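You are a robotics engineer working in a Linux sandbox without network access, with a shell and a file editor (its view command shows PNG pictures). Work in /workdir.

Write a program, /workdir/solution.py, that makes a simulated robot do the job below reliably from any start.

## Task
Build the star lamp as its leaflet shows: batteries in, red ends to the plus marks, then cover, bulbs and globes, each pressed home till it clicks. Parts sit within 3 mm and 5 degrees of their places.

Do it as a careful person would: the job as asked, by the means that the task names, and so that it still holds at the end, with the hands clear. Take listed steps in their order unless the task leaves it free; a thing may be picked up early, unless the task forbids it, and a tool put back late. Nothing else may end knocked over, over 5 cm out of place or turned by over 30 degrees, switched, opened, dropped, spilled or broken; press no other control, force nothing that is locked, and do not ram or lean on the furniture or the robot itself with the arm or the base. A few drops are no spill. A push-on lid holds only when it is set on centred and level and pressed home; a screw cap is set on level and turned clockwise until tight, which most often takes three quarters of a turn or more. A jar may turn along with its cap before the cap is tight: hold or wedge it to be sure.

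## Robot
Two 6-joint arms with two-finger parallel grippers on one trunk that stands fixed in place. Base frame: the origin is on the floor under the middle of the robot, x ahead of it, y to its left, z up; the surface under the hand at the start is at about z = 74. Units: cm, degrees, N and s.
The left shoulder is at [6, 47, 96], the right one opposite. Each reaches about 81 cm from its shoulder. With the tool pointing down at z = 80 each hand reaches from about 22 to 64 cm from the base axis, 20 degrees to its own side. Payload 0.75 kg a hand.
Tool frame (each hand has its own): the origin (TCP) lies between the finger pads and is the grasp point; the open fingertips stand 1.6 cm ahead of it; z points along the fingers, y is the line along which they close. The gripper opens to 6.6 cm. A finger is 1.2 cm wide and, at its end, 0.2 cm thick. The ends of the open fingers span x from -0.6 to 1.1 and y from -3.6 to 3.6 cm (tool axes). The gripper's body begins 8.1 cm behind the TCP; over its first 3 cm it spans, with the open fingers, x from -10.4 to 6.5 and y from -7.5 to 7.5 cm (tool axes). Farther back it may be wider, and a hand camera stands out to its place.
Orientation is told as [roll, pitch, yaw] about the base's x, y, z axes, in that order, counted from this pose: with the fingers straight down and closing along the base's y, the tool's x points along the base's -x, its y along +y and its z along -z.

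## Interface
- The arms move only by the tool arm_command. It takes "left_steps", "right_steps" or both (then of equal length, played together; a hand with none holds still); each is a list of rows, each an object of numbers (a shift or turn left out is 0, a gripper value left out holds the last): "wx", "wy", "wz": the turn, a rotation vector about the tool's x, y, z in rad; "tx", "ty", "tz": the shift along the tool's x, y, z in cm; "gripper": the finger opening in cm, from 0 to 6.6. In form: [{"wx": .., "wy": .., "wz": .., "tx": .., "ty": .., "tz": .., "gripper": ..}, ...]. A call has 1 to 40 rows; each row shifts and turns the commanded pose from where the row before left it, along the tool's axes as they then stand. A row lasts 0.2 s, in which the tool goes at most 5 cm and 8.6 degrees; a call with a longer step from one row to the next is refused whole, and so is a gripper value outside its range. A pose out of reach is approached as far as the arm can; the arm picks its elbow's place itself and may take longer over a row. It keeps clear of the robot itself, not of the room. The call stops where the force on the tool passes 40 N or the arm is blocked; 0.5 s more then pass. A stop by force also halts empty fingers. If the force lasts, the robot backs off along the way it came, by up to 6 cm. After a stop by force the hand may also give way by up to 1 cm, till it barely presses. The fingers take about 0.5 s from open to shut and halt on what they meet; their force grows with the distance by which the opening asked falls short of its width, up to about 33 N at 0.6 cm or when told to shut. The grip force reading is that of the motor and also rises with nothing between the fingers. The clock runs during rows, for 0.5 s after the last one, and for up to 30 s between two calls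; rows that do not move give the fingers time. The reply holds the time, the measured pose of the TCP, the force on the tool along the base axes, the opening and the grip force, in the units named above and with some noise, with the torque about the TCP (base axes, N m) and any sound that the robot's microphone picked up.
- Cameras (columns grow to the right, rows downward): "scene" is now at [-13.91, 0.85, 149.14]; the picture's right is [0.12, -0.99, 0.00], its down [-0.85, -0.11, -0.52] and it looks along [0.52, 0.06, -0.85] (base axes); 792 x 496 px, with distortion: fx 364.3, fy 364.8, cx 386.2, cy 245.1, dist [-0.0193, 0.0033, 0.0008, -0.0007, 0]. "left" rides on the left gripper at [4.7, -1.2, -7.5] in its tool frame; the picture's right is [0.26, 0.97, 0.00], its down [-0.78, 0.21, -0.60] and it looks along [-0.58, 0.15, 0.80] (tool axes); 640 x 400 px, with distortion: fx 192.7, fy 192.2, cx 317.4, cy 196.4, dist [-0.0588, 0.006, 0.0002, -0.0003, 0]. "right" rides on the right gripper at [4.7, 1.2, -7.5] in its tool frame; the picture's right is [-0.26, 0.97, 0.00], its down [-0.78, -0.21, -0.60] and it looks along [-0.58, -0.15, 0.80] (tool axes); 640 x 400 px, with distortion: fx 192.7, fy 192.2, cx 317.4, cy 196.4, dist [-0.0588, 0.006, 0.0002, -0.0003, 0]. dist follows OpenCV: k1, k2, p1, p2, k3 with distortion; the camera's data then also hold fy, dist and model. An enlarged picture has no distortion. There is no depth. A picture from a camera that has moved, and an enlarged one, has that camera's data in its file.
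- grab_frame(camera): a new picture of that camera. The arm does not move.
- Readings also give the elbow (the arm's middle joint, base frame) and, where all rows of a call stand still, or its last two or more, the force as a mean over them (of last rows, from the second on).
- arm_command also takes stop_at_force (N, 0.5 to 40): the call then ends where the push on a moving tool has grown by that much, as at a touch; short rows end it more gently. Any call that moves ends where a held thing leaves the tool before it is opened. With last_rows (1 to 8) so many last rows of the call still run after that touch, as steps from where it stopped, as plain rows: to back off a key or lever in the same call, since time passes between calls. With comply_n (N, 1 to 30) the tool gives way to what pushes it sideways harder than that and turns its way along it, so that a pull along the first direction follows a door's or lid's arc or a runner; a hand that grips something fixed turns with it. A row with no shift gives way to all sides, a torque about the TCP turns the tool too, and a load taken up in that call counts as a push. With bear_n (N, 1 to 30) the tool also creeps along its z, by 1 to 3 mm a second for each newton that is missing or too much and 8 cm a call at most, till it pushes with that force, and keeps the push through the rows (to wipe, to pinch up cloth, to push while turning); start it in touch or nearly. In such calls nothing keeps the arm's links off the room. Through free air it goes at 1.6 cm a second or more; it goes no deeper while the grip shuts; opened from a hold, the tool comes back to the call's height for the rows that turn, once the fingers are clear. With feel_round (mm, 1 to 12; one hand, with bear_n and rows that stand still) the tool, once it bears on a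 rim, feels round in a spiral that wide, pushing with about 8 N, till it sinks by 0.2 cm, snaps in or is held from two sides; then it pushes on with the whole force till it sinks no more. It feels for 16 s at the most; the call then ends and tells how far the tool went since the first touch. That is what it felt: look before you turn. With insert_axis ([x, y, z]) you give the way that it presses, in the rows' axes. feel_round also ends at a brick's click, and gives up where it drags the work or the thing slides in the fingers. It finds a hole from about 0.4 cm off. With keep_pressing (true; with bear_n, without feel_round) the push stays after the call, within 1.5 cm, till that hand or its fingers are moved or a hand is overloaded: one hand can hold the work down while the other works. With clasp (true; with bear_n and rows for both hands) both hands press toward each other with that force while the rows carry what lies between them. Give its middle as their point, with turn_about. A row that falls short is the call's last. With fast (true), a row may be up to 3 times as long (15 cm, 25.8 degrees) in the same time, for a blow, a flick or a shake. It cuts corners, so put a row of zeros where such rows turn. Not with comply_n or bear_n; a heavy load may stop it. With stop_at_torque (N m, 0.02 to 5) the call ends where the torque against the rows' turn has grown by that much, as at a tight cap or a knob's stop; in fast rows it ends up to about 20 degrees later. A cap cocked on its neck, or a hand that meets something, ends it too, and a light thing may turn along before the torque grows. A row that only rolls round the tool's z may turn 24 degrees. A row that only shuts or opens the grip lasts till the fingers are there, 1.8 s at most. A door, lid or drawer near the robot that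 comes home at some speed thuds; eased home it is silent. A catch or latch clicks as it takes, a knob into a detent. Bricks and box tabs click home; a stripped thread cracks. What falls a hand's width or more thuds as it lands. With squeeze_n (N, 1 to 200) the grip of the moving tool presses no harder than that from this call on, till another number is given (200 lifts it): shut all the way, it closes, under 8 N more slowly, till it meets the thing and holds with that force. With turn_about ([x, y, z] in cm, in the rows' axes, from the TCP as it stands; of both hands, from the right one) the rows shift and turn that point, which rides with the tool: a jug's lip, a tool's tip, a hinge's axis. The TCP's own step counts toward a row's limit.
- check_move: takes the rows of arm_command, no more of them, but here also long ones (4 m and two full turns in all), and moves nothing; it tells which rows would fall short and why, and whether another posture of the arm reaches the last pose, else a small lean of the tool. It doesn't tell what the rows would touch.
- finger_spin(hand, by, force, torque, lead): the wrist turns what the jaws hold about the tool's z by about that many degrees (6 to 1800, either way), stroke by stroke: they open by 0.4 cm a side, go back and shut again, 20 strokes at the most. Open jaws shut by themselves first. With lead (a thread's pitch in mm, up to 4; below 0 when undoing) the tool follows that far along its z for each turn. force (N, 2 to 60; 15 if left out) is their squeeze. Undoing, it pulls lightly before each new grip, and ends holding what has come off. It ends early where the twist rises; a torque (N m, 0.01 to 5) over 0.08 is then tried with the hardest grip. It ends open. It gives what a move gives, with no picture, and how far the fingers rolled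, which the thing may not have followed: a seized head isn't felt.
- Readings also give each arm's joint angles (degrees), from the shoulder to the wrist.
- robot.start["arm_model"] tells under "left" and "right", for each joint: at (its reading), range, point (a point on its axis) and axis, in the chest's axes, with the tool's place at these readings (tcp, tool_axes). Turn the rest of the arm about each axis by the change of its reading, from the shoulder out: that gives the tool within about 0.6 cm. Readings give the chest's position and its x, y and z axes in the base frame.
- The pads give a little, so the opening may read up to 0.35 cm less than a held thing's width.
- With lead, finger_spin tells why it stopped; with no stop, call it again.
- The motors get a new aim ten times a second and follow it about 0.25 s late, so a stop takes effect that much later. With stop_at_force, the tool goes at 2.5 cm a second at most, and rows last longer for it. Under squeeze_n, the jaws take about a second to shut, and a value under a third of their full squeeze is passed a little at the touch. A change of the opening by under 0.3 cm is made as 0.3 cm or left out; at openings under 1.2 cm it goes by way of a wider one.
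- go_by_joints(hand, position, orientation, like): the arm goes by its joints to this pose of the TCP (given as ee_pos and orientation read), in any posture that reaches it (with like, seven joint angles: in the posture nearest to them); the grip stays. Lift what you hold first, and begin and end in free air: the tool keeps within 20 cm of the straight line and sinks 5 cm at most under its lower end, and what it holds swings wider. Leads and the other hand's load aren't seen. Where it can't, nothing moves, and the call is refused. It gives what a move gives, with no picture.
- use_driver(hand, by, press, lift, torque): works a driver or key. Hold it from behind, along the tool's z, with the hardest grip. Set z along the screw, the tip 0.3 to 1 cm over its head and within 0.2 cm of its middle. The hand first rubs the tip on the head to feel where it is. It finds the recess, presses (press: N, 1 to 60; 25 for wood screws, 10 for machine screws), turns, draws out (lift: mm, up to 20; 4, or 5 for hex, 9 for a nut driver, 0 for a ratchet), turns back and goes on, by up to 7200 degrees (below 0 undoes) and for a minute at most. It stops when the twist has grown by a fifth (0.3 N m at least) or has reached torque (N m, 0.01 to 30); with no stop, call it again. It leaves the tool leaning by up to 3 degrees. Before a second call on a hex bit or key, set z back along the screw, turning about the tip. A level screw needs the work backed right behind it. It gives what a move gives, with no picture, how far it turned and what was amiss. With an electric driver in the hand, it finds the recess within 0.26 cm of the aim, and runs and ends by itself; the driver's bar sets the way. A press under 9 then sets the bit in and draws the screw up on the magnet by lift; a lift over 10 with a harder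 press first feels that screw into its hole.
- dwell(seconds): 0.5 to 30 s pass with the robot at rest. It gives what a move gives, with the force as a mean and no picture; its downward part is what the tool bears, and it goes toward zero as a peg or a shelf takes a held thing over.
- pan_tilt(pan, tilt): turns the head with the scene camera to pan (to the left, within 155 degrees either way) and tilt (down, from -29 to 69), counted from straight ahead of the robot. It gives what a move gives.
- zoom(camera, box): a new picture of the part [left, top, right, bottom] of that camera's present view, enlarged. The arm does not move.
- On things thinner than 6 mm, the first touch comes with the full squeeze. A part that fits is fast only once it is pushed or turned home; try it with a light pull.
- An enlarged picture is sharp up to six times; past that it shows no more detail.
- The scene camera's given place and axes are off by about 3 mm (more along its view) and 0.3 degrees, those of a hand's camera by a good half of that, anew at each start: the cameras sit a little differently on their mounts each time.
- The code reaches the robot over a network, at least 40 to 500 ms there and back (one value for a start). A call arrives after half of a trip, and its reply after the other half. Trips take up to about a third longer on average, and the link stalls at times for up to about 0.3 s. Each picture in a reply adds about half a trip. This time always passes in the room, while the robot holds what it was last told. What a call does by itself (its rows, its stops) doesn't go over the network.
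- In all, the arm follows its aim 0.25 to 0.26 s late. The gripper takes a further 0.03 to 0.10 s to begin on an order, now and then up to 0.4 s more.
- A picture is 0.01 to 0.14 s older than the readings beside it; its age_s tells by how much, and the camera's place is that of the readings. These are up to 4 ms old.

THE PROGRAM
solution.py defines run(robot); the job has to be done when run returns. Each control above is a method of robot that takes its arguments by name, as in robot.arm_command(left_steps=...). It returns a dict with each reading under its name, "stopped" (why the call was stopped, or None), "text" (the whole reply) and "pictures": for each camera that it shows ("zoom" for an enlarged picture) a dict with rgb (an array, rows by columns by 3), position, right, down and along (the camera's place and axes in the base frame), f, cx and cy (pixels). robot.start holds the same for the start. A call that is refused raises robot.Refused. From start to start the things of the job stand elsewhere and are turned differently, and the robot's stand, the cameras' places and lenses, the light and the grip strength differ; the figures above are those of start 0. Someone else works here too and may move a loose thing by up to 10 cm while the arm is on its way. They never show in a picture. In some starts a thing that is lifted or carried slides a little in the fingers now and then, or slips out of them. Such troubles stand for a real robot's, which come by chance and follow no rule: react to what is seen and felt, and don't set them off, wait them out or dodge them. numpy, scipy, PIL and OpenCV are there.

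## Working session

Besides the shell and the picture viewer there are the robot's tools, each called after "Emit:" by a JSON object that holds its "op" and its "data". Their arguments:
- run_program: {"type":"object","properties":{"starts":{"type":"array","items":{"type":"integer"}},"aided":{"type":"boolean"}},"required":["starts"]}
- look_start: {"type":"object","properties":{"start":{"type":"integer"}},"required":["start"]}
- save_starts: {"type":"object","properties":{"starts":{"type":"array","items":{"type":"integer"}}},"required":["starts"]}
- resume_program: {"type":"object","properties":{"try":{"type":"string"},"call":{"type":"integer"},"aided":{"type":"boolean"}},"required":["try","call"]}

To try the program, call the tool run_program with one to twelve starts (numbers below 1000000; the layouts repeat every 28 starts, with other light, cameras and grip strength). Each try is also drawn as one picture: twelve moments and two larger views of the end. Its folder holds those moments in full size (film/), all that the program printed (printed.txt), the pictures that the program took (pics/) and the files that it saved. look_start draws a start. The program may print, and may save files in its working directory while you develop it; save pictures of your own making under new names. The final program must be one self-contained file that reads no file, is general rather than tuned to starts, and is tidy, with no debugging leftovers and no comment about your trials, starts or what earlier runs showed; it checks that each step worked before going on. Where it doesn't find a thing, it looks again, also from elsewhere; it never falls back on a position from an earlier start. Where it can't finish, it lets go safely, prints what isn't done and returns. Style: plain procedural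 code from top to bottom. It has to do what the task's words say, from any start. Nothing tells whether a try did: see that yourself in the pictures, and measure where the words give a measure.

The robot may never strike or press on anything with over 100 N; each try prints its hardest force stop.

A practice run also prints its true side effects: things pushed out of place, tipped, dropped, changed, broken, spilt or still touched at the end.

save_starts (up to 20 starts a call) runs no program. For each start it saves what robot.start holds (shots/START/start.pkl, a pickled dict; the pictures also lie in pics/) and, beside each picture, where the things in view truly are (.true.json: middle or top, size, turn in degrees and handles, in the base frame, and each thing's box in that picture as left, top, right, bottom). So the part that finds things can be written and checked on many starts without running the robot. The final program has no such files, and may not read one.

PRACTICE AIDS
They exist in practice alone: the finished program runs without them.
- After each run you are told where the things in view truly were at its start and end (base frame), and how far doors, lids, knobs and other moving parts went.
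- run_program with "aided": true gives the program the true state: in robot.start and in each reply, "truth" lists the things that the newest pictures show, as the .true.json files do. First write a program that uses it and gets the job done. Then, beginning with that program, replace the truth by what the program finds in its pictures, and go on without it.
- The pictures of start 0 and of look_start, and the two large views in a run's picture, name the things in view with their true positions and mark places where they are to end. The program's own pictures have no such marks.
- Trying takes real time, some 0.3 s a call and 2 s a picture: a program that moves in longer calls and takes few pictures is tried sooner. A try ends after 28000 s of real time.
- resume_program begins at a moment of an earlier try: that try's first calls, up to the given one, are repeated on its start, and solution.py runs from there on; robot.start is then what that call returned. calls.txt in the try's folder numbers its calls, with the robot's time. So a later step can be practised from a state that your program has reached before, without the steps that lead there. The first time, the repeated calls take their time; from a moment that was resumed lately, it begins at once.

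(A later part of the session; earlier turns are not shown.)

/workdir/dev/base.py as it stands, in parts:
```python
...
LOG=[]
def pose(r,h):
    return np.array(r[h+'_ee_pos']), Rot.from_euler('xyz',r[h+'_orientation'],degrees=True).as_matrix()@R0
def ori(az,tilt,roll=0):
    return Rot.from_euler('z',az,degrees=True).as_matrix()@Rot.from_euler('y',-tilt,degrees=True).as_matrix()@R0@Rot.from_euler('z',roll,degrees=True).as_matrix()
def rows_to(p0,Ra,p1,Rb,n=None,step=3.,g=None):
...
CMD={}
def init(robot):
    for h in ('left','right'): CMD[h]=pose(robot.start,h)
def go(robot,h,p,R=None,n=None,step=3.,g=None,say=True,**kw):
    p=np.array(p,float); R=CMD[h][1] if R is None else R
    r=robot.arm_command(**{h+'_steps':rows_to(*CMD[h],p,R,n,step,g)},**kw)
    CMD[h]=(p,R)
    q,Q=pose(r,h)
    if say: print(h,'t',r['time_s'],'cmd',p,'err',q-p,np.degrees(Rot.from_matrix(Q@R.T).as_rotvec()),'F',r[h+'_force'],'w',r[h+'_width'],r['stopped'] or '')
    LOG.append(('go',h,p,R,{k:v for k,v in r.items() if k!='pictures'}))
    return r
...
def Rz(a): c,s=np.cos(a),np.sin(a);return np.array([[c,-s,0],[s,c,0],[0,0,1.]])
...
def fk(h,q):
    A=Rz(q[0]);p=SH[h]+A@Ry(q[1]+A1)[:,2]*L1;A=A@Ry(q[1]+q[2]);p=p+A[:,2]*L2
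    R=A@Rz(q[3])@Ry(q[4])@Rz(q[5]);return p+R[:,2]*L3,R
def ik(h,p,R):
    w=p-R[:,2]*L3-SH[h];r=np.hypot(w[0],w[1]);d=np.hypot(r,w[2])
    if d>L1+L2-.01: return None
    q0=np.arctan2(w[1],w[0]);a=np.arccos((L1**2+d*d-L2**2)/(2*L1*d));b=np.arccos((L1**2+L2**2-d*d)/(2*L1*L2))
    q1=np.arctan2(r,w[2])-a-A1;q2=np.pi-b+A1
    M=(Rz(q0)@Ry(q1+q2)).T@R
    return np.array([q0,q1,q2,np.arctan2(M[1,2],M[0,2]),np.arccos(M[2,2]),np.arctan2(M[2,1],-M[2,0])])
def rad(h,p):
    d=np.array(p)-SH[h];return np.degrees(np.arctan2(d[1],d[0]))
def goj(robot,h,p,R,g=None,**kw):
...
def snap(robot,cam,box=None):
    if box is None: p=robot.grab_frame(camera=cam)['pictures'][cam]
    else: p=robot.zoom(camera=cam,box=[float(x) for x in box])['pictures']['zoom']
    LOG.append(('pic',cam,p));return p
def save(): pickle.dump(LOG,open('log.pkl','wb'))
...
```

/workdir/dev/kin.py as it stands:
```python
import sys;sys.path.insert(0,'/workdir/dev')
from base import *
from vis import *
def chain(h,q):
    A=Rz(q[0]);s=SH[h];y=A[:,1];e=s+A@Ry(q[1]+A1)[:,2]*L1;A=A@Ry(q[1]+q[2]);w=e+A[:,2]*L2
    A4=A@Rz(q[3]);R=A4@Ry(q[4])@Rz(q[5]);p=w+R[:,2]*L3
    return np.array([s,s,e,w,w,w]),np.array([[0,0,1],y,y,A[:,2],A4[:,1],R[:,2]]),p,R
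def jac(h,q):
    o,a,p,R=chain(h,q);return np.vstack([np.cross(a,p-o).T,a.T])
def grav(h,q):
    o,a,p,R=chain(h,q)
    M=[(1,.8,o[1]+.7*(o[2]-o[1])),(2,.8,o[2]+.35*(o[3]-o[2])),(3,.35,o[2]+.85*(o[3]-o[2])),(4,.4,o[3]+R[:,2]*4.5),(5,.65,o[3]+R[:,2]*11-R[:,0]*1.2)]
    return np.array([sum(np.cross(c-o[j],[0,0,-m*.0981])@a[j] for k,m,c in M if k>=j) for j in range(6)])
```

```bash
cd /workdir; cat > /tmp/e.py <<'E'
import sys;sys.path.insert(0,'/workdir/dev')
from kin import *
R=[]
for s in (0,1):
    L=pickle.load(open(f'runs/007_start{s}/log.pkl','rb'));last={}
    for i,e in enumerate(L):
        if e[0]=='go' and L[i-1][0]=='go' and L[i+1][0]=='pic' and e[2] is L[i-1][2] or (e[0]=='go' and L[i-1][0]=='go' and i+1<len(L) and L[i+1][0]=='pic' and np.allclose(e[2],L[i-1][2])):
            h=e[1];qc=ik(h,e[2],e[3]);q=ik(h,*pose(e[4],h));q0=ik(h,*pose(L[i-1][4],h))
            if h in last: R.append((2*s+(h=='left'),qc-last[h],q-qc,grav(h,q),q-q0))
            last[h]=qc
I=np.array([r[0] for r in R]);dq,e,tau,cr=[np.array([r[k] for r in R]) for k in (1,2,3,4)];e=np.degrees(e);dq=np.degrees(dq)
print('creep in dwell',np.degrees(cr).std(0),len(R))
for j in range(6):
    print('joint',j,'tau',tau[:,j].min().round(2),tau[:,j].max().round(2))
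    for i in range(4):
        m=(I==i)&(np.abs(dq[:,j])>3);s=np.sign(dq[m,j]);t=tau[m,j]
        A=np.c_[s,s*np.abs(t),t] if j in (1,2) else np.c_[s,t*0+1,t]
        x=np.linalg.lstsq(A,e[m,j],rcond=None)[0];print('   ',x,'res',(e[m,j]-A@x).std().round(2),'pos',e[m,j][s>0].mean().round(2),e[m,j][s>0].std().round(2),'neg',e[m,j][s<0].mean().round(2),e[m,j][s<0].std().round(2))
E
python3 /tmp/e.py
```

```text
creep in dwell [0.06 0.13 0.24 0.21 0.17 0.25] 112
joint 0 tau 0.0 0.0
    [-0.08 -0.06  0.  ] res 0.07 pos -0.13 0.07 neg 0.02 0.07
    [-0.08  0.03  0.  ] res 0.1 pos -0.04 0.12 neg 0.11 0.07
    [-0.15  0.04  0.  ] res 0.12 pos -0.11 0.1 neg 0.2 0.15
    [-0.14  0.09  0.  ] res 0.12 pos -0.05 0.13 neg 0.24 0.1
joint 1 tau 5.49 13.01
    [-0.72 -0.03  0.04] res 0.18 pos -0.6 0.17 neg 1.38 0.25
    [ 0.16 -0.12  0.06] res 0.21 pos -0.5 0.21 neg 1.33 0.4
    [-0.09 -0.08  0.08] res 0.16 pos -0.07 0.16 neg 1.68 0.3
    [-0.82 -0.01  0.06] res 0.4 pos -0.3 0.56 neg 1.55 0.33
joint 2 tau 3.61 5.28
    [-1.78  0.33  0.04] res 0.26 pos -0.14 0.33 neg 0.38 0.21
    [ 0.21 -0.12  0.02] res 0.23 pos -0.2 0.14 neg 0.45 0.28
    [-1.99  0.37 -0.06] res 0.28 pos -0.61 0.25 neg -0.1 0.34
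    [-2.09  0.41 -0.05] res 0.7 pos -0.41 0.38 neg -0.15 0.94
joint 3 tau -0.64 0.66
    [ 0.   -0.05 -0.5 ] res 0.31 pos 0.06 0.33 neg -0.07 0.32
    [-0.05 -0.36  0.19] res 0.39 pos -0.41 0.24 neg -0.27 0.5
    [-0.08  0.19  0.24] res 0.18 pos 0.05 0.16 neg 0.27 0.2
    [-0.15 -0.31 -0.81] res 0.38 pos -0.4 0.49 neg -0.25 0.3
joint 4 tau -0.26 0.64
    [-0.15  0.06 -0.1 ] res 0.26 pos -0.1 0.16 neg 0.18 0.33
    [-0.25  0.15  0.23] res 0.18 pos -0.06 0.25 neg 0.46 0.12
    [-0.13  0.21  0.36] res 0.24 pos 0.11 0.27 neg 0.42 0.22
    [0.01 0.04 1.16] res 0.4 pos 0.22 0.52 neg 0.42 0.3
joint 5 tau -0.06 0.06
    [ -0.14  -0.06 -10.48] res 0.27 pos -0.24 0.33 neg 0.13 0.4
    [-0.34  0.25 -0.09] res 0.38 pos -0.09 0.21 neg 0.59 0.48
    [-0.14 -0.12  2.45] res 0.25 pos -0.24 0.25 neg -0.01 0.25
    [-0.21  0.34 -0.66] res 0.43 pos 0.13 0.35 neg 0.57 0.49
```

```bash
cd /workdir; cat dev/base.py - > solution.py <<'E'
def jq(robot,h,qs,tag=''):
    P=[CMD[h]]+[fk(h,q) for q in qs];t=time.time()
    r=robot.arm_command(**{h+'_steps':sum([rows_to(*a,*b,1) for a,b in zip(P,P[1:])],[])});CMD[h]=P[-1]
    q=ik(h,*pose(r,h));print(tag,r['time_s'],round(time.time()-t,1),np.degrees(qs[-1]-Q0[0]),np.degrees(q-Q0[0]),np.degrees(q-qs[-1]),r[h+'_force'])
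    return q
Q0=[0]
def run(robot):
    init(robot);h='right'
    p=[50,-2,88];R=ori(rad(h,p)+25,30,0);q0=ik(h,np.array(p),R);Q0[0]=q0
    goj(robot,h,p,R)
    for i in range(5): jq(robot,h,[q0],'hold')
    for k in list(range(1,9))+list(range(7,-13,-1))+list(range(-11,1)):
        jq(robot,h,[q0+np.radians(.2*k)*np.array([.5,1,1,1,1,1])],'step')
    band=np.radians([.6,2.4,1.2,1,1,1.2]);d=np.array([1,1,-1,1,1,1])
    for i in range(6):
        jq(robot,h,[q0-d*band,q0-d*band,q0-d*band*.5,q0-d*band*.2,q0,q0],'rep')
    t=time.time();snap(robot,h,[200,50,440,200]);print(time.time()-t)
    t=time.time();snap(robot,'scene',[300,200,440,290]);print(time.time()-t)
    t=time.time();robot.dwell(seconds=5);print(time.time()-t)
E
```

```text
(no output)
```

Emit:
{"op": "run_program", "data": {"starts": [2]}}

```text
start 2: the program ran to its end; ended at 57 s after 55 calls; force stops 0; side effects: none; picture: runs/008_start2/film.png
truly, at the start (base frame, cm): marquee star middle [56.1, -5.0, 76.7], turned -90.0 degrees; green battery middle [48.3, -43.4, 75.6], turned -107.0 degrees; green battery middle [34.7, -26.6, 74.7], turned 49.0 degrees; battery cover middle [48.1, -34.9, 75.9], turned -77.0 degrees; amber bulb middle [30.6, -16.9, 74.7], turned 17.0 degrees; amber bulb middle [49.7, 28.2, 75.5], turned -80.0 degrees; amber bulb middle [41.5, 14.4, 75.6], turned 43.0 degrees; amber bulb middle [46.0, 26.4, 75.5], turned -1.0 degrees; amber bulb middle [42.2, 26.4, 75.6], turned 67.0 degrees; white globe middle [64.5, 22.2, 76.7], turned -138.0 degrees; white globe middle [58.6, 26.2, 76.7], turned 123.0 degrees; white globe middle [64.9, -37.8, 76.7], turned 49.0 degrees; white globe middle [56.6, -41.3, 76.7], turned -71.0 degrees; white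 globe middle [67.7, -25.4, 76.7], turned -90.0 degrees; star lamp board middle [56.2, -5.0, 74.9], turned -90.0 degrees
truly, at the end (base frame, cm): marquee star middle [56.1, -5.0, 76.7], turned -90.0 degrees; green battery middle [48.3, -43.4, 75.6], turned -107.0 degrees; green battery middle [34.7, -26.6, 74.7], turned 49.0 degrees; battery cover middle [48.1, -34.9, 75.9], turned -77.0 degrees; amber bulb middle [30.6, -16.9, 74.7], turned 17.0 degrees; amber bulb middle [49.7, 28.2, 75.5], turned -80.0 degrees; amber bulb middle [41.5, 14.4, 75.6], turned 43.0 degrees; amber bulb middle [46.0, 26.4, 75.5], turned -1.0 degrees; amber bulb middle [42.2, 26.4, 75.6], turned 67.0 degrees; white globe middle [64.5, 22.2, 76.7], turned -138.0 degrees; white globe middle [58.6, 26.2, 76.7], turned 123.0 degrees; white globe middle [64.9, -37.8, 76.7], turned 49.0 degrees; white globe middle [56.6, -41.3, 76.7], turned -71.0 degrees; white globe middle [67.7, -25.4, 76.7], turned -90.0 degrees; star lamp board middle [56.2, -5.0, 74.9], turned -90.0 degrees; star lamp leaflet middle [83.3, -5.0, 87.3], turned -90.0 degrees
  0.17] [8.8, 6.4, -2.2]
step 30.9 1.2 [-1.1 -2.2 -2.2 -2.2 -2.2 -2.2] [-1.03  0.08 -2.8  -2.12 -1.72 -2.35] [ 0.07  2.28 -0.6   0.08  0.48 -0.15] [13.6, 12.4, -0.9]
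step 31.7 1.3 [-1. -2. -2. -2. -2. -2.] [-1.04  0.05 -2.34 -2.06 -1.97 -2.  ] [-0.04  2.05 -0.34 -0.06  0.03 -0.  ] [11.1, 9.8, -1.8]
step 32.5 1.5 [-0.9 -1.8 -1.8 -1.8 -1.8 -1.8] [-1.05  0.   -2.26 -1.67 -1.87 -2.1 ] [-0.15  1.8  -0.46  0.13 -0.07 -0.3 ] [8.5, 7.4, -1.7]
step 33.3 1.3 [-0.8 -1.6 -1.6 -1.6 -1.6 -1.6] [-1.06 -0.11 -2.07 -1.62 -1.5  -2.01] [-0.26  1.49 -0.47 -0.02  0.1  -0.41] [7.5, 6.3, -0.7]
step 34.1 1.5 [-0.7 -1.4 -1.4 -1.4 -1.4 -1.4] [-0.92 -0.07 -1.88 -1.53 -1.4  -1.86] [-0.22  1.33 -0.48 -0.13 -0.   -0.46] [8.7, 6.4, 0.3]
step 34.9 0.7 [-0.6 -1.2 -1.2 -1.2 -1.2 -1.2] [-0.86 -0.13 -1.64 -1.2  -0.97 -1.76] [-0.26  1.07 -0.44  0.    0.23 -0.56] [4.5, 2.3, -0.7]
step 35.7 0.7 [-0.5 -1.  -1.  -1.  -1.  -1. ] [-0.71 -0.08 -1.35 -1.33 -0.7  -0.71] [-0.21  0.92 -0.35 -0.33  0.3   0.29] [2.0, 1.1, -0.8]
step 36.5 0.6 [-0.4 -0.8 -0.8 -0.8 -0.8 -0.8] [-0.49 -0.09 -1.12 -1.32 -0.66 -0.5 ] [-0.09  0.71 -0.32 -0.52  0.14  0.3 ] [7.2, 5.4, 0.6]
step 37.3 1.4 [-0.3 -0.6 -0.6 -0.6 -0.6 -0.6] [-0.47 -0.09 -1.08 -1.09 -0.44 -0.48] [-0.17  0.51 -0.48 -0.49  0.16  0.12] [2.2, 0.2, 0.6]
step 38.1 1.5 [-0.2 -0.4 -0.4 -0.4 -0.4 -0.4] [-0.39 -0.11 -0.92 -0.85 -0.04 -0.27] [-0.19  0.29 -0.52 -0.45  0.36  0.13] [-1.8, -2.8, -0.2]
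step 39.0 1.0 [-0.1 -0.2 -0.2 -0.2 -0.2 -0.2] [-0.36 -0.06 -0.9  -0.29 -0.01 -0.27] [-0.26  0.14 -0.7  -0.09  0.19 -0.07] [0.1, 0.0, 1.3]
step 39.8 1.8 [0. 0. 0. 0. 0. 0.] [-0.21 -0.07 -0.56 -0.27  0.02 -0.15] [-0.21 -0.07 -0.56 -0.27  0.02 -0.15] [2.6, 2.1, 2.8]
rep 41.6 2.2 [0. 0. 0. 0. 0. 0.] [-0.17 -0.08 -0.02 -0.33  0.16 -0.04] [-0.17 -0.08 -0.02 -0.33  0.16 -0.04] [-8.3, -7.4, -0.2]
rep 43.4 2.2 [0. 0. 0. 0. 0. 0.] [-0.22 -0.13  0.35 -0.17 -0.09 -0.19] [-0.22 -0.13  0.35 -0.17 -0.09 -0.19] [-9.1, -8.6, -0.4]
rep 45.2 2.1 [0. 0. 0. 0. 0. 0.] [-0.07 -0.15  0.61 -0.53 -0.19 -0.05] [-0.07 -0.15  0.61 -0.53 -0.19 -0.05] [-4.9, -5.1, -1.2]
rep 47.0 2.4 [0. 0. 0. 0. 0. 0.] [-0.15 -0.07  0.76 -0.32 -0.32 -0.31] [-0.15 -0.07  0.76 -0.32 -0.32 -0.31] [-6.2, -7.0, -1.1]
rep 48.9 1.7 [0. 0. 0. 0. 0. 0.] [-0.11 -0.45  0.65 -0.47 -0.12 -0.15] [-0.11 -0.45  0.65 -0.47 -0.12 -0.15] [-10.5, -9.7, -1.2]
rep 50.7 1.3 [0. 0. 0. 0. 0. 0.] [ 0.07 -0.42  0.36 -0.68  0.03  0.47] [ 0.07 -0.42  0.36 -0.68  0.03  0.47] [-9.1, -8.0, -0.2]
1.7090647220611572
1.2187671661376953
4.965993881225586
```

```bash
cd /workdir; cat runs/008_start2/printed.txt | head -34
```

```text
right t 3.0 cmd [50. -2. 88.] err [ 0.13 -0.31  0.39] [-0.22 -0.29 -0.39 -0.6   1.04  0.75] F [-10.7, -9.9, 0.9] w 6.59 
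hold 3.8 0.7 [0. 0. 0. 0. 0. 0.] [-0.23 -0.13 -0.63 -0.36  1.01  0.08] [-0.23 -0.13 -0.63 -0.36  1.01  0.08] [-10.6, -9.6, 0.7]
hold 4.6 0.9 [0. 0. 0. 0. 0. 0.] [-0.24 -0.09 -0.73 -0.37  1.07  0.1 ] [-0.24 -0.09 -0.73 -0.37  1.07  0.1 ] [-10.3, -8.8, 0.1]
hold 5.5 0.7 [0. 0. 0. 0. 0. 0.] [-0.24 -0.05 -0.8  -0.38  1.1   0.11] [-0.24 -0.05 -0.8  -0.38  1.1   0.11] [-9.0, -7.8, 0.1]
hold 6.3 1.8 [0. 0. 0. 0. 0. 0.] [-0.25 -0.08 -0.74 -0.28  0.99  0.03] [-0.25 -0.08 -0.74 -0.28  0.99  0.03] [-9.5, -7.5, 0.1]
hold 7.1 0.9 [0. 0. 0. 0. 0. 0.] [-0.25 -0.04 -0.8  -0.29  1.02  0.04] [-0.25 -0.04 -0.8  -0.29  1.02  0.04] [-4.2, -3.7, 1.8]
step 7.9 0.8 [0.1 0.2 0.2 0.2 0.2 0.2] [-0.2   0.02 -0.71 -0.2   1.03  0.25] [-0.3  -0.18 -0.91 -0.4   0.83  0.05] [-8.1, -6.3, 1.3]
step 8.7 0.7 [0.2 0.4 0.4 0.4 0.4 0.4] [-0.08  0.21 -0.68 -0.11  1.1   0.33] [-0.28 -0.19 -1.08 -0.51  0.7  -0.07] [1.5, 1.4, 4.3]
step 9.5 1.0 [0.3 0.6 0.6 0.6 0.6 0.6] [-0.04  0.54 -0.63  0.23  1.13  0.41] [-0.34 -0.06 -1.23 -0.37  0.53 -0.19] [-0.2, -0.1, 2.9]
step 10.3 1.0 [0.4 0.8 0.8 0.8 0.8 0.8] [ 0.18  0.78 -0.32  0.36  1.35  0.66] [-0.22 -0.02 -1.12 -0.44  0.55 -0.14] [-1.6, -1.5, 2.2]
step 11.1 1.0 [0.5 1.  1.  1.  1.  1. ] [ 0.19  0.95 -0.2   0.84  1.42  0.73] [-0.31 -0.05 -1.2  -0.16  0.42 -0.27] [0.5, 0.3, 3.0]
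step 11.9 2.0 [0.6 1.2 1.2 1.2 1.2 1.2] [0.33 0.98 0.26 0.86 1.63 0.91] [-0.27 -0.22 -0.94 -0.34  0.43 -0.29] [0.1, -0.3, 2.8]
step 12.7 1.0 [0.7 1.4 1.4 1.4 1.4 1.4] [0.37 1.1  0.85 1.33 1.84 1.02] [-0.33 -0.3  -0.55 -0.07  0.44 -0.38] [-6.3, -6.3, 2.1]
step 13.5 0.8 [0.8 1.6 1.6 1.6 1.6 1.6] [0.67 1.37 0.78 1.19 2.14 1.54] [-0.13 -0.23 -0.82 -0.41  0.54 -0.06] [0.4, -0.5, 3.3]
step 14.4 1.0 [0.7 1.4 1.4 1.4 1.4 1.4] [0.64 1.45 0.82 1.39 1.76 1.07] [-0.06  0.05 -0.58 -0.01  0.36 -0.33] [4.1, 2.2, 2.4]
step 15.2 0.8 [0.6 1.2 1.2 1.2 1.2 1.2] [0.61 1.45 0.81 1.4  1.79 1.05] [ 0.01  0.25 -0.39  0.2   0.59 -0.15] [-9.5, -8.5, -0.2]
step 16.0 0.7 [0.5 1.  1.  1.  1.  1. ] [0.64 1.46 0.69 0.76 1.8  1.16] [ 0.14  0.46 -0.31 -0.24  0.8   0.16] [-4.7, -2.6, 0.8]
step 16.8 0.7 [0.4 0.8 0.8 0.8 0.8 0.8] [0.52 1.39 0.58 0.82 1.69 0.78] [ 0.12  0.59 -0.22  0.02  0.89 -0.02] [-8.0, -5.4, -0.4]
step 17.6 1.7 [0.3 0.6 0.6 0.6 0.6 0.6] [ 0.48  1.47  0.08 -0.09  1.49  1.15] [ 0.18  0.87 -0.52 -0.69  0.89  0.55] [-5.1, -3.7, -0.8]
step 18.4 0.7 [0.2 0.4 0.4 0.4 0.4 0.4] [ 0.36  1.39 -0.03  0.06  1.31  0.71] [ 0.16  0.99 -0.43 -0.34  0.91  0.31] [-4.4, -3.1, -1.5]
step 19.2 0.6 [0.1 0.2 0.2 0.2 0.2 0.2] [ 0.31  1.44 -0.2   0.1   0.96  0.4 ] [ 0.21  1.24 -0.4  -0.1   0.76  0.2 ] [-5.0, -3.9, -1.8]
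step 20.2 0.9 [0. 0. 0. 0. 0. 0.] [ 0.03  1.38 -0.41  0.17  0.95 -0.19] [ 0.03  1.38 -0.41  0.17  0.95 -0.19] [-0.2, 0.9, -1.5]
step 21.0 1.2 [-0.1 -0.2 -0.2 -0.2 -0.2 -0.2] [ 0.01  1.4  -0.5  -0.41  0.28  0.01] [ 0.11  1.6  -0.3  -0.21  0.48  0.21] [0.8, 0.9, -2.8]
step 21.8 1.0 [-0.2 -0.4 -0.4 -0.4 -0.4 -0.4] [-0.08  1.39 -0.66 -0.67  0.32 -0.12] [ 0.12  1.79 -0.26 -0.27  0.72  0.28] [-0.5, -0.7, -3.4]
step 22.6 2.0 [-0.3 -0.6 -0.6 -0.6 -0.6 -0.6] [-0.2   1.37 -0.82 -0.76  0.21 -0.38] [ 0.1   1.97 -0.22 -0.16  0.81  0.22] [1.1, 1.3, -3.2]
step 23.4 1.1 [-0.4 -0.8 -0.8 -0.8 -0.8 -0.8] [-0.28  1.28 -0.82 -0.95 -0.21 -0.74] [ 0.12  2.08 -0.02 -0.15  0.59  0.06] [0.4, 0.4, -3.7]
step 24.2 1.2 [-0.5 -1.  -1.  -1.  -1.  -1. ] [-0.39  1.28 -1.38 -1.28 -0.06 -0.83] [ 0.11  2.28 -0.38 -0.28  0.94  0.17] [2.1, 2.1, -3.6]
step 25.1 1.3 [-0.6 -1.2 -1.2 -1.2 -1.2 -1.2] [-0.51  1.26 -1.8  -1.27 -0.52 -1.43] [ 0.09  2.46 -0.6  -0.07  0.68 -0.23] [9.9, 9.8, -3.1]
step 25.9 1.0 [-0.7 -1.4 -1.4 -1.4 -1.4 -1.4] [-0.54  1.18 -1.82 -1.7  -0.66 -0.97] [ 0.16  2.58 -0.42 -0.3   0.74  0.43] [1.2, 1.6, -4.6]
step 26.7 1.4 [-0.8 -1.6 -1.6 -1.6 -1.6 -1.6] [-0.6   1.03 -2.02 -1.99 -0.89 -1.25] [ 0.2   2.63 -0.42 -0.39  0.71  0.35] [7.1, 6.0, -3.6]
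step 27.6 1.5 [-0.9 -1.8 -1.8 -1.8 -1.8 -1.8] [-0.77  0.77 -2.29 -1.72 -1.22 -1.75] [ 0.13  2.57 -0.49  0.08  0.58  0.05] [-0.4, 0.5, -6.1]
step 28.4 2.1 [-1. -2. -2. -2. -2. -2.] [-0.82  0.54 -2.47 -2.01 -1.38 -1.83] [ 0.18  2.54 -0.47 -0.01  0.62  0.17] [5.4, 4.8, -4.3]
step 29.3 1.0 [-1.1 -2.2 -2.2 -2.2 -2.2 -2.2] [-0.95  0.31 -2.49 -2.1  -1.47 -2.14] [ 0.15  2.51 -0.29  0.1   0.73  0.06] [3.3, 3.1, -4.3]
step 30.1 1.2 [-1.2 -2.4 -2.4 -2.4 -2.4 -2.4] [-1.05  0.21 -3.02 -2.45 -1.58 -2.23] [ 0.15  2.61 -0.62 -0.05  0.82  0.17] [8.8, 6.4, -2.2]
```

```bash
cd /workdir; cat > /tmp/f.py <<'E'
import sys,re;sys.path.insert(0,'/workdir/dev')
from kin import *
h='right';p=[50,-2,88];R=ori(rad(h,p)+25,30,0);q0=ik(h,np.array(p),R);print(np.degrees(q0))
A=Rz(q0[0])
for l in open('runs/008_start2/printed.txt'):
    if l.split()[0] in('hold','step','rep'):
        v=[np.array(x.replace(',',' ').split(),float) for x in re.findall(r'\[(.*?)\]',l)]
        a,Ra=fk(h,q0+np.radians(v[0]));b,Rb=fk(h,q0+np.radians(v[1]))
        print(l.split()[0],l.split()[1],'cmd',A.T@(a-p),'got',A.T@(b-p),'err',A.T@(b-a),A.T@np.degrees(Rot.from_matrix(Rb@Ra.T).as_rotvec()))
E
python3 /tmp/f.py
```

```text
[ 41.17  44.13  61.51  18.95  49.25 -38.72]
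hold 3.8 cmd [-0. -0.  0.] got [-0.01 -0.27  0.39] err [-0.01 -0.27  0.39] [-0.23  0.22  0.11]
hold 4.6 cmd [-0. -0.  0.] got [ 0.01 -0.28  0.4 ] err [ 0.01 -0.28  0.4 ] [-0.22  0.22  0.1 ]
hold 5.5 cmd [-0. -0.  0.] got [ 0.03 -0.28  0.4 ] err [ 0.03 -0.28  0.4 ] [-0.23  0.22  0.11]
hold 6.3 cmd [-0. -0.  0.] got [ 0.04 -0.27  0.42] err [ 0.04 -0.27  0.42] [-0.17  0.12  0.11]
hold 7.1 cmd [-0. -0.  0.] got [ 0.05 -0.27  0.41] err [ 0.05 -0.27  0.41] [-0.18  0.14  0.11]
step 7.9 cmd [-0.18  0.17 -0.36] got [ 0.   -0.19  0.29] err [ 0.18 -0.37  0.65] [-0.29 -0.29  0.02]
step 8.7 cmd [-0.37  0.35 -0.72] got [-0.07 -0.04  0.06] err [ 0.3  -0.38  0.78] [-0.46 -0.63  0.14]
step 9.5 cmd [-0.56  0.52 -1.07] got [-0.14  0.1  -0.31] err [ 0.42 -0.42  0.76] [-0.38 -0.84  0.1 ]
step 10.3 cmd [-0.75  0.69 -1.42] got [-0.4   0.39 -0.79] err [ 0.35 -0.31  0.63] [-0.42 -0.66  0.21]
step 11.1 cmd [-0.95  0.87 -1.78] got [-0.5   0.52 -1.02] err [ 0.45 -0.34  0.76] [-0.21 -0.93  0.11]
step 11.9 cmd [-1.15  1.04 -2.12] got [-0.79  0.69 -1.37] err [ 0.36 -0.34  0.75] [-0.39 -0.84  0.23]
step 12.7 cmd [-1.35  1.21 -2.47] got [-1.14  0.87 -1.86] err [ 0.2  -0.34  0.61] [-0.16 -0.54  0.17]
step 13.5 cmd [-1.55  1.38 -2.81] got [-1.29  1.18 -2.15] err [ 0.26 -0.2   0.66] [-0.34 -0.56  0.23]
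step 14.4 cmd [-1.35  1.21 -2.47] got [-1.19  1.17 -2.2 ] err [ 0.16 -0.04  0.27] [-0.09 -0.28  0.35]
step 15.2 cmd [-1.15  1.04 -2.12] got [-1.19  1.14 -2.2 ] err [-0.05  0.11 -0.07] [0.19 0.38 0.28]
step 16.0 cmd [-0.95  0.87 -1.78] got [-1.16  1.01 -2.19] err [-0.21  0.15 -0.41] [-0.09  0.94  0.33]
step 16.8 cmd [-0.75  0.69 -1.42] got [-1.05  0.89 -2.03] err [-0.29  0.2  -0.6 ] [0.09 1.2  0.42]
step 17.6 cmd [-0.56  0.52 -1.07] got [-0.78  0.6  -1.85] err [-0.22  0.08 -0.78] [-0.36  1.33  0.18]
step 18.4 cmd [-0.37  0.35 -0.72] got [-0.65  0.5  -1.66] err [-0.27  0.15 -0.94] [-0.12  1.5   0.27]
step 19.2 cmd [-0.18  0.17 -0.36] got [-0.46  0.43 -1.56] err [-0.27  0.26 -1.2 ] [0.05 1.61 0.3 ]
step 20.2 cmd [-0. -0.  0.] got [-0.32  0.15 -1.35] err [-0.32  0.15 -1.35] [0.17 1.82 0.45]
step 21.0 cmd [ 0.18 -0.17  0.36] got [-0.09 -0.07 -1.28] err [-0.27  0.1  -1.64] [-0.07  1.81  0.13]
step 21.8 cmd [ 0.36 -0.35  0.73] got [-0.02 -0.23 -1.19] err [-0.38  0.12 -1.92] [-0.07  2.28  0.17]
step 22.6 cmd [ 0.54 -0.52  1.09] got [ 0.1  -0.39 -1.06] err [-0.44  0.13 -2.15] [0.02 2.57 0.2 ]
step 23.4 cmd [ 0.71 -0.7   1.46] got [ 0.24 -0.56 -0.92] err [-0.47  0.14 -2.38] [-0.05  2.64  0.28]
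step 24.2 cmd [ 0.88 -0.88  1.83] got [ 0.45 -0.76 -0.59] err [-0.43  0.12 -2.43] [-0.1   2.83  0.31]
step 25.1 cmd [ 1.05 -1.05  2.21] got [ 0.79 -0.92 -0.23] err [-0.26  0.13 -2.44] [-0.1   2.46  0.5 ]
step 25.9 cmd [ 1.21 -1.23  2.58] got [ 0.84 -1.07 -0.14] err [-0.37  0.16 -2.72] [-0.    2.96  0.08]
step 26.7 cmd [ 1.37 -1.41  2.96] got [ 1.02 -1.23  0.17] err [-0.36  0.18 -2.79] [-0.12  2.97  0.2 ]
step 27.6 cmd [ 1.53 -1.58  3.34] got [ 1.29 -1.38  0.71] err [-0.25  0.21 -2.63] [0.18 2.64 0.24]
step 28.4 cmd [ 1.69 -1.76  3.72] got [ 1.44 -1.52  1.09] err [-0.25  0.25 -2.63] [0.16 2.7  0.22]
step 29.3 cmd [ 1.84 -1.94  4.11] got [ 1.5  -1.69  1.37] err [-0.34  0.25 -2.73] [0.23 2.93 0.28]
step 30.1 cmd [ 1.99 -2.12  4.49] got [ 1.76 -1.9   1.84] err [-0.23  0.22 -2.65] [0.14 2.81 0.25]
step 30.9 cmd [ 1.84 -1.94  4.11] got [ 1.74 -1.81  1.88] err [-0.1   0.13 -2.23] [0.07 2.11 0.31]
step 31.7 cmd [ 1.69 -1.76  3.72] got [ 1.63 -1.82  1.64] err [-0.06 -0.06 -2.08] [-0.03  1.74 -0.02]
step 32.5 cmd [ 1.53 -1.58  3.34] got [ 1.58 -1.73  1.66] err [ 0.05 -0.14 -1.68] [-0.01  1.21  0.05]
step 33.3 cmd [ 1.37 -1.41  2.96] got [ 1.4 -1.7  1.6] err [ 0.03 -0.29 -1.36] [-0.2   1.03  0.12]
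step 34.1 cmd [ 1.21 -1.23  2.58] got [ 1.28 -1.51  1.41] err [ 0.07 -0.28 -1.17] [-0.34  0.75  0.2 ]
step 34.9 cmd [ 1.05 -1.05  2.21] got [ 1.06 -1.33  1.28] err [ 0.01 -0.27 -0.93] [-0.24  0.72  0.28]
step 35.7 cmd [ 0.88 -0.88  1.83] got [ 0.84 -1.17  0.98] err [-0.04 -0.29 -0.86] [-0.15  0.92 -0.29]
step 36.5 cmd [ 0.71 -0.7   1.46] got [ 0.71 -0.92  0.83] err [ 0.   -0.22 -0.63] [-0.35  0.6  -0.18]
step 37.3 cmd [ 0.54 -0.52  1.09] got [ 0.63 -0.82  0.79] err [ 0.1  -0.3  -0.31] [-0.41  0.21 -0.1 ]
step 38.1 cmd [ 0.36 -0.35  0.73] got [ 0.44 -0.65  0.66] err [ 0.08 -0.3  -0.06] [-0.35  0.14 -0.08]
step 39.0 cmd [ 0.18 -0.17  0.36] got [ 0.43 -0.47  0.64] err [ 0.25 -0.3   0.28] [-0.1  -0.4  -0.12]
step 39.8 cmd [-0. -0.  0.] got [ 0.26 -0.3   0.42] err [ 0.26 -0.3   0.42] [-0.33 -0.65 -0.  ]
rep 41.6 cmd [-0. -0.  0.] got [-0.02 -0.26  0.05] err [-0.02 -0.26  0.05] [-0.32  0.04  0.  ]
rep 43.4 cmd [-0. -0.  0.] got [-0.09 -0.29 -0.09] err [-0.09 -0.29 -0.09] [-0.25  0.09 -0.04]
rep 45.2 cmd [-0. -0.  0.] got [-0.2  -0.22 -0.25] err [-0.2  -0.22 -0.25] [-0.55  0.27  0.06]
rep 47.0 cmd [-0. -0.  0.] got [-0.22 -0.27 -0.4 ] err [-0.22 -0.27 -0.4 ] [-0.47  0.31  0.11]
rep 48.9 cmd [-0. -0.  0.] got [-0.19 -0.25  0.04] err [-0.19 -0.25  0.04] [-0.53  0.05  0.11]
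rep 50.7 cmd [-0. -0.  0.] got [-0.13 -0.09  0.16] err [-0.13 -0.09  0.16] [-0.45  0.08 -0.15]
```

```bash
cd /workdir; cat > /tmp/e.py <<'E'
import sys;sys.path.insert(0,'/workdir/dev')
from kin import *
R=[]
for s in (0,1):
    L=pickle.load(open(f'runs/007_start{s}/log.pkl','rb'));last={}
    for i,e in enumerate(L):
        if e[0]=='go' and L[i-1][0]=='go' and i+1<len(L) and L[i+1][0]=='pic' and np.allclose(e[2],L[i-1][2]):
            h=e[1];qc=ik(h,e[2],e[3]);q=ik(h,*pose(e[4],h));r=e[4]
            t=jac(h,q).T@np.r_[np.array(r[h+'_force'])/100,r[h+'_moment']]
            if h in last: R.append((2*s+(h=='left'),qc-last[h],q-qc,grav(h,q),t))
            last[h]=qc
I=np.array([r[0] for r in R]);dq,e,tau,t=[np.array([r[k] for r in R]) for k in (1,2,3,4)]
for j in range(6):
    print('joint',j)
    for i in range(4):
        m=(I==i);A=np.c_[e[m,j],np.ones(m.sum()),tau[m,j]];x=np.linalg.lstsq(A,t[m,j],rcond=None)[0]
        s=np.sign(dq[m,j]);mm=np.abs(dq[m,j])>.06
        print('   k',x,'res',(t[m,j]-A@x).std().round(3),'T pos',t[m,j][mm&(s>0)].mean().round(2),t[m,j][mm&(s>0)].std().round(2),'neg',t[m,j][mm&(s<0)].mean().round(2),t[m,j][mm&(s<0)].std().round(2))
E
python3 /tmp/e.py
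```

```text
joint 0
   k [38.48  0.09  0.  ] res 0.706 T pos -0.05 0.52 neg -0.08 0.73
   k [47.48  0.14  0.  ] res 0.768 T pos 0.1 0.82 neg 0.27 0.78
   k [67.26 -0.16  0.  ] res 0.85 T pos -0.19 0.62 neg 0.27 0.98
   k [37.3  0.1  0. ] res 0.825 T pos 0.05 0.78 neg 0.47 0.82
joint 1
   k [ 8.85 -1.2   0.17] res 1.105 T pos 0.89 0.99 neg 0.56 1.01
   k [17.3  -0.11  0.06] res 0.762 T pos 0.37 0.91 neg 0.65 0.44
   k [-2.45 -1.23  0.2 ] res 0.949 T pos 1.08 1.13 neg 0.41 0.44
   k [-1.84  0.9  -0.04] res 0.947 T pos 0.52 0.98 neg 0.43 0.86
joint 2
   k [217.9   -7.38   1.55] res 2.371 T pos -2.4 0.93 neg 3.4 0.69
   k [137.72 -17.94   3.87] res 1.408 T pos -2.5 0.46 neg 2.22 1.09
   k [194.78 -25.26   5.76] res 2.092 T pos -2.66 0.82 neg 3.41 1.01
   k [111.32 -24.58   5.26] res 2.337 T pos -2.83 0.74 neg 2.64 1.33
joint 3
   k [ 6.69 -0.01 -0.22] res 0.186 T pos 0.08 0.21 neg -0.06 0.16
   k [-2.77 -0.05  0.07] res 0.171 T pos 0.01 0.17 neg -0.06 0.17
   k [-25.59   0.08   0.27] res 0.236 T pos -0.05 0.36 neg 0.0 0.18
   k [ 2.79 -0.02  0.48] res 0.185 T pos -0.04 0.25 neg -0.04 0.16
joint 4
   k [-51.     0.14   0.9 ] res 2.162 T pos 1.8 1.89 neg -0.92 1.45
   k [-95.55  -0.39   5.19] res 1.616 T pos 1.14 1.82 neg -0.08 1.75
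   k [29.59  0.09 -0.52] res 2.244 T pos 1.39 2.25 neg -0.57 1.95
   k [48.98 -0.45  0.24] res 2.212 T pos -0.54 2.34 neg -0.07 1.99
joint 5
   k [ 4.62  0.01 -0.29] res 0.046 T pos -0.02 0.05 neg 0.03 0.05
   k [ 1.73 -0.01 -0.3 ] res 0.06 T pos -0.02 0.06 neg 0.02 0.06
   k [ 0.31 -0.01 -0.05] res 0.042 T pos -0.02 0.04 neg 0.0 0.04
   k [ 3.41 -0.02  0.56] res 0.039 T pos -0.02 0.05 neg 0.01 0.05
```

```bash
cd /workdir; (cat dev/base.py; sed -n '4,20p' dev/kin.py; cat <<'E'
def show(r,h,tag):
    p,R=pose(r,h);q=ik(h,p,R);qc=ik(h,*CMD[h]);F=np.array(r.get(h+'_mean force',r[h+'_force']))
    print(tag,r['time_s'],'p',p,'lead',np.degrees(qc-q),'F',F,r[h+'_moment'],'T',jac(h,q).T@np.r_[F/100,r[h+'_moment']],r['stopped'] or '')
    LOG.append((tag,q,qc,F,r[h+'_moment']));return q
def jq(robot,h,qs,tag='',**kw):
    P=[CMD[h]]+[fk(h,q) for q in qs]
    r=robot.arm_command(**{h+'_steps':sum([rows_to(*a,*b,1) for a,b in zip(P,P[1:])],[])},**kw);CMD[h]=P[-1]
    return show(r,h,tag),r
def run(robot):
    init(robot);h='right'
    p=np.array([56,-18,82.]);R=ori(rad(h,p)+20,25,0)
    goj(robot,h,p,R,g=0)
    for z in (79,77.5,76.5,76,75.5,75,74.5):
        p[2]=z;qc=ik(h,p,R);q,r=jq(robot,h,[qc]*3,'down')
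    K=np.array([43,265,227,10.5,37,10.4]);J=jac(h,q);q0=qc
    for F in (3,6,9,12,15,20,25):
        qc=q0+J.T@np.r_[0,0,-F/100,0,0,0]/K;q,r=jq(robot,h,[qc]*3,'press%d'%F)
    for j,a in ((0,1),(2,.6),(4,2),(3,3)):
        for s in (1,-1,0):
            d=np.zeros(6);d[j]=np.radians(a*s);jq(robot,h,[qc+d]*3,'j%d%+d'%(j,s))
    p[2]=80;jq(robot,h,[q0,ik(h,p-[0,0,2],R),ik(h,p,R),ik(h,p+[0,0,2],R)],'up')
    p[2]=78;jq(robot,h,[ik(h,p+[0,0,1],R),ik(h,p,R)]*1,'down')
    q,r=jq(robot,h,[ik(h,p-[0,0,.3*k],R) for k in range(1,20)],'stop',stop_at_force=5);print(r['text'][:200])
    CMD[h]=pose(r,h);show(robot.arm_command(right_steps=[{}]*3),h,'zero')
    r=go(robot,h,CMD[h][0]+[0,0,6]);show(r,h,'up');r=go(robot,h,CMD[h][0]-[0,0,4.5]);show(r,h,'dn')
    ax=(CMD[h][1].T@[0,0,-1]).tolist()
    for F in (8,20):
      try:
        r=robot.arm_command(right_steps=[{}]*10,bear_n=F,insert_axis=ax);show(r,h,'bear');print(r['text'][:300])
      except robot.Refused as e: print('refused',e)
      show(robot.arm_command(right_steps=[{}]*3),h,'zero')
    r=robot.arm_command(right_steps=[{}]*10,bear_n=15,insert_axis=ax,feel_round=3);show(r,h,'feel');print(r['text'])
    CMD[h]=pose(r,h);show(robot.arm_command(right_steps=[{}]*3),h,'zero')
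    r=go(robot,h,CMD[h][0]+[0,0,8]);show(r,h,'up');r=go(robot,h,CMD[h][0]-[0,0,4]);show(r,h,'dn')
    save()
E
) > solution.py
```

```text
(no output)
```

Emit:
{"op": "run_program", "data": {"starts": [4]}}

```text
start 4: the program crashed; ended at 35 s after 28 calls; force stops 1, the hardest at 43 N; side effects: none; picture: runs/009_start4/film.png
truly, at the start (base frame, cm): marquee star middle [56.1, 0.0, 76.7], turned -90.0 degrees; green battery middle [29.9, -20.6, 74.7], turned 0.0 degrees; green battery middle [26.3, -0.1, 74.7], turned 46.0 degrees; battery cover middle [48.7, -30.8, 75.9], turned -99.0 degrees; amber bulb middle [43.7, 30.7, 75.5], turned 55.0 degrees; amber bulb middle [47.9, 36.6, 75.5], turned -11.0 degrees; amber bulb middle [43.7, 24.9, 75.5], turned -158.0 degrees; amber bulb middle [42.3, 27.7, 75.5], turned 7.0 degrees; amber bulb middle [50.7, 29.2, 75.5], turned -35.0 degrees; white globe middle [56.7, 33.5, 76.7], turned 58.0 degrees; white globe middle [55.8, 21.9, 76.7], turned -145.0 degrees; white globe middle [67.3, -31.4, 76.7], turned 31.0 degrees; white globe middle [60.3, -32.7, 76.7], turned -35.0 degrees; white globe middle [56.8, -24.1, 76.7], turned -124.0 degrees; star lamp board middle [56.2, 0.0, 74.9], turned -90.0 degrees
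truly, at the end (base frame, cm): marquee star middle [56.0, 0.0, 76.7], turned -90.0 degrees; green battery middle [29.9, -20.6, 74.7], turned 0.0 degrees; green battery middle [26.3, -0.1, 74.7], turned 46.0 degrees; battery cover middle [48.6, -30.8, 75.9], turned -99.0 degrees; amber bulb middle [43.9, 31.1, 75.6], turned 50.0 degrees; amber bulb middle [48.4, 36.5, 75.6], turned -8.0 degrees; amber bulb middle [43.6, 24.9, 75.6], turned -158.0 degrees; amber bulb middle [42.7, 27.8, 75.6], turned 5.0 degrees; amber bulb middle [51.1, 28.9, 75.6], turned -33.0 degrees; white globe middle [56.7, 33.5, 76.7], turned 58.0 degrees; white globe middle [55.8, 21.9, 76.7], turned -145.0 degrees; white globe middle [67.2, -31.4, 76.7], turned 31.0 degrees; white globe middle [60.2, -32.7, 76.7], turned -35.0 degrees; white globe middle [56.7, -24.1, 76.7], turned -124.0 degrees; star lamp board middle [56.1, 0.0, 74.9], turned -90.0 degrees; star lamp leaflet middle [83.3, 0.0, 87.3], turned -90.0 degrees
6] T [  1.23 -22.22 -15.82   1.36  -4.98  -0.  ] 
j2+1 24.8 p [ 56.7  -17.79  76.79] lead [-0.19  5.32  3.26 -1.23  1.65  0.3 ] F [18.98 12.46 35.35] [-0.02, -0.02, 0.06] T [  0.83 -25.   -19.52   1.45  -6.49  -0.07] stopped in row 3 (right hand): the force on the tool passed its limit at 43 N (the readings are from after the stop); the commanded pose is now the measured one
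j2-1 26.2 p [ 56.98 -17.54  77.15] lead [-0.36  5.3   2.82 -0.65  1.42 -0.3 ] F [-7.2  -4.3  -0.03] [0.0, 0.06, 0.02] T [-0.05  1.65  3.   -0.18  1.53  0.  ] 
j2+0 27.4 p [ 57.   -17.52  77.18] lead [-0.41  5.35  3.35 -0.52  1.62 -0.54] F [1.29 0.28 0.97] [-0.16, 0.21, 0.07] T [-0.17 -0.55 -0.51 -0.07 -0.06 -0.04] 
j4+1 28.7 p [ 56.48 -17.55  76.97] lead [-0.39  5.3   3.41 -1.04  1.99 -0.21] F [1.78 0.78 0.16] [-0.01, -0.21, -0.05] T [-0.18 -0.64 -0.92 -0.03 -0.57 -0.02] 
j4-1 29.9 p [ 57.46 -17.36  77.39] lead [-0.38  5.32  3.4  -1.04  1.06  0.03] F [-2.25 -1.89  0.53] [-0.04, 0.25, 0.0] T [-0.31  0.46  1.06 -0.03  0.67  0.07] 
j4+0 31.2 p [ 57.02 -17.4   77.22] lead [-0.4   5.36  3.29 -1.26  1.9   0.17] F [ 0.6   0.71 -0.28] [0.02, -0.26, -0.01] T [ 0.17 -0.24 -0.45 -0.03 -0.36 -0.07] 
j3+1 32.4 p [ 56.8  -17.    77.29] lead [-0.41  5.34  3.34 -0.74  1.52  0.13] F [ 0.49  0.08 -0.32] [-0.05, -0.11, 0.04] T [-0.07  0.03 -0.13 -0.12 -0.15 -0.09] 
j3-1 33.6 p [ 57.06 -17.9   77.06] lead [-0.42  5.32  3.41 -1.21  1.34 -0.13] F [-3.62 -1.3  -0.23] [0.15, -0.18, -0.1] T [0.29 0.63 1.19 0.09 0.49 0.08] 
j3+0 34.9 p [ 56.91 -17.52  77.15] lead [-0.39  5.37  3.28 -0.81  1.45  0.01] F [1.41 0.99 0.54] [-0.14, 0.21, 0.1] T [ 0.19 -0.39 -0.53 -0.02 -0.07 -0.06] 
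Traceback (most recent call last):
  File "solution.py", line 106, in run
    p[2]=80;jq(robot,h,[q0,ik(h,p-[0,0,2],R),ik(h,p,R),ik(h,p+[0,0,2],R)],'up')
            ~~^^^^^^^^^^^^^^^^^^^^^^^^^^^^^^^^^^^^^^^^^^^^^^^^^^^^^^^^^^^^^^^^^
  File "solution.py", line 92, in jq
    r=robot.arm_command(**{h+'_steps':sum([rows_to(*a,*b,1) for a,b in zip(P,P[1:])],[])},**kw);CMD[h]=P[-1]
Refused: row 1 steps farther than a row can; nothing moved
```

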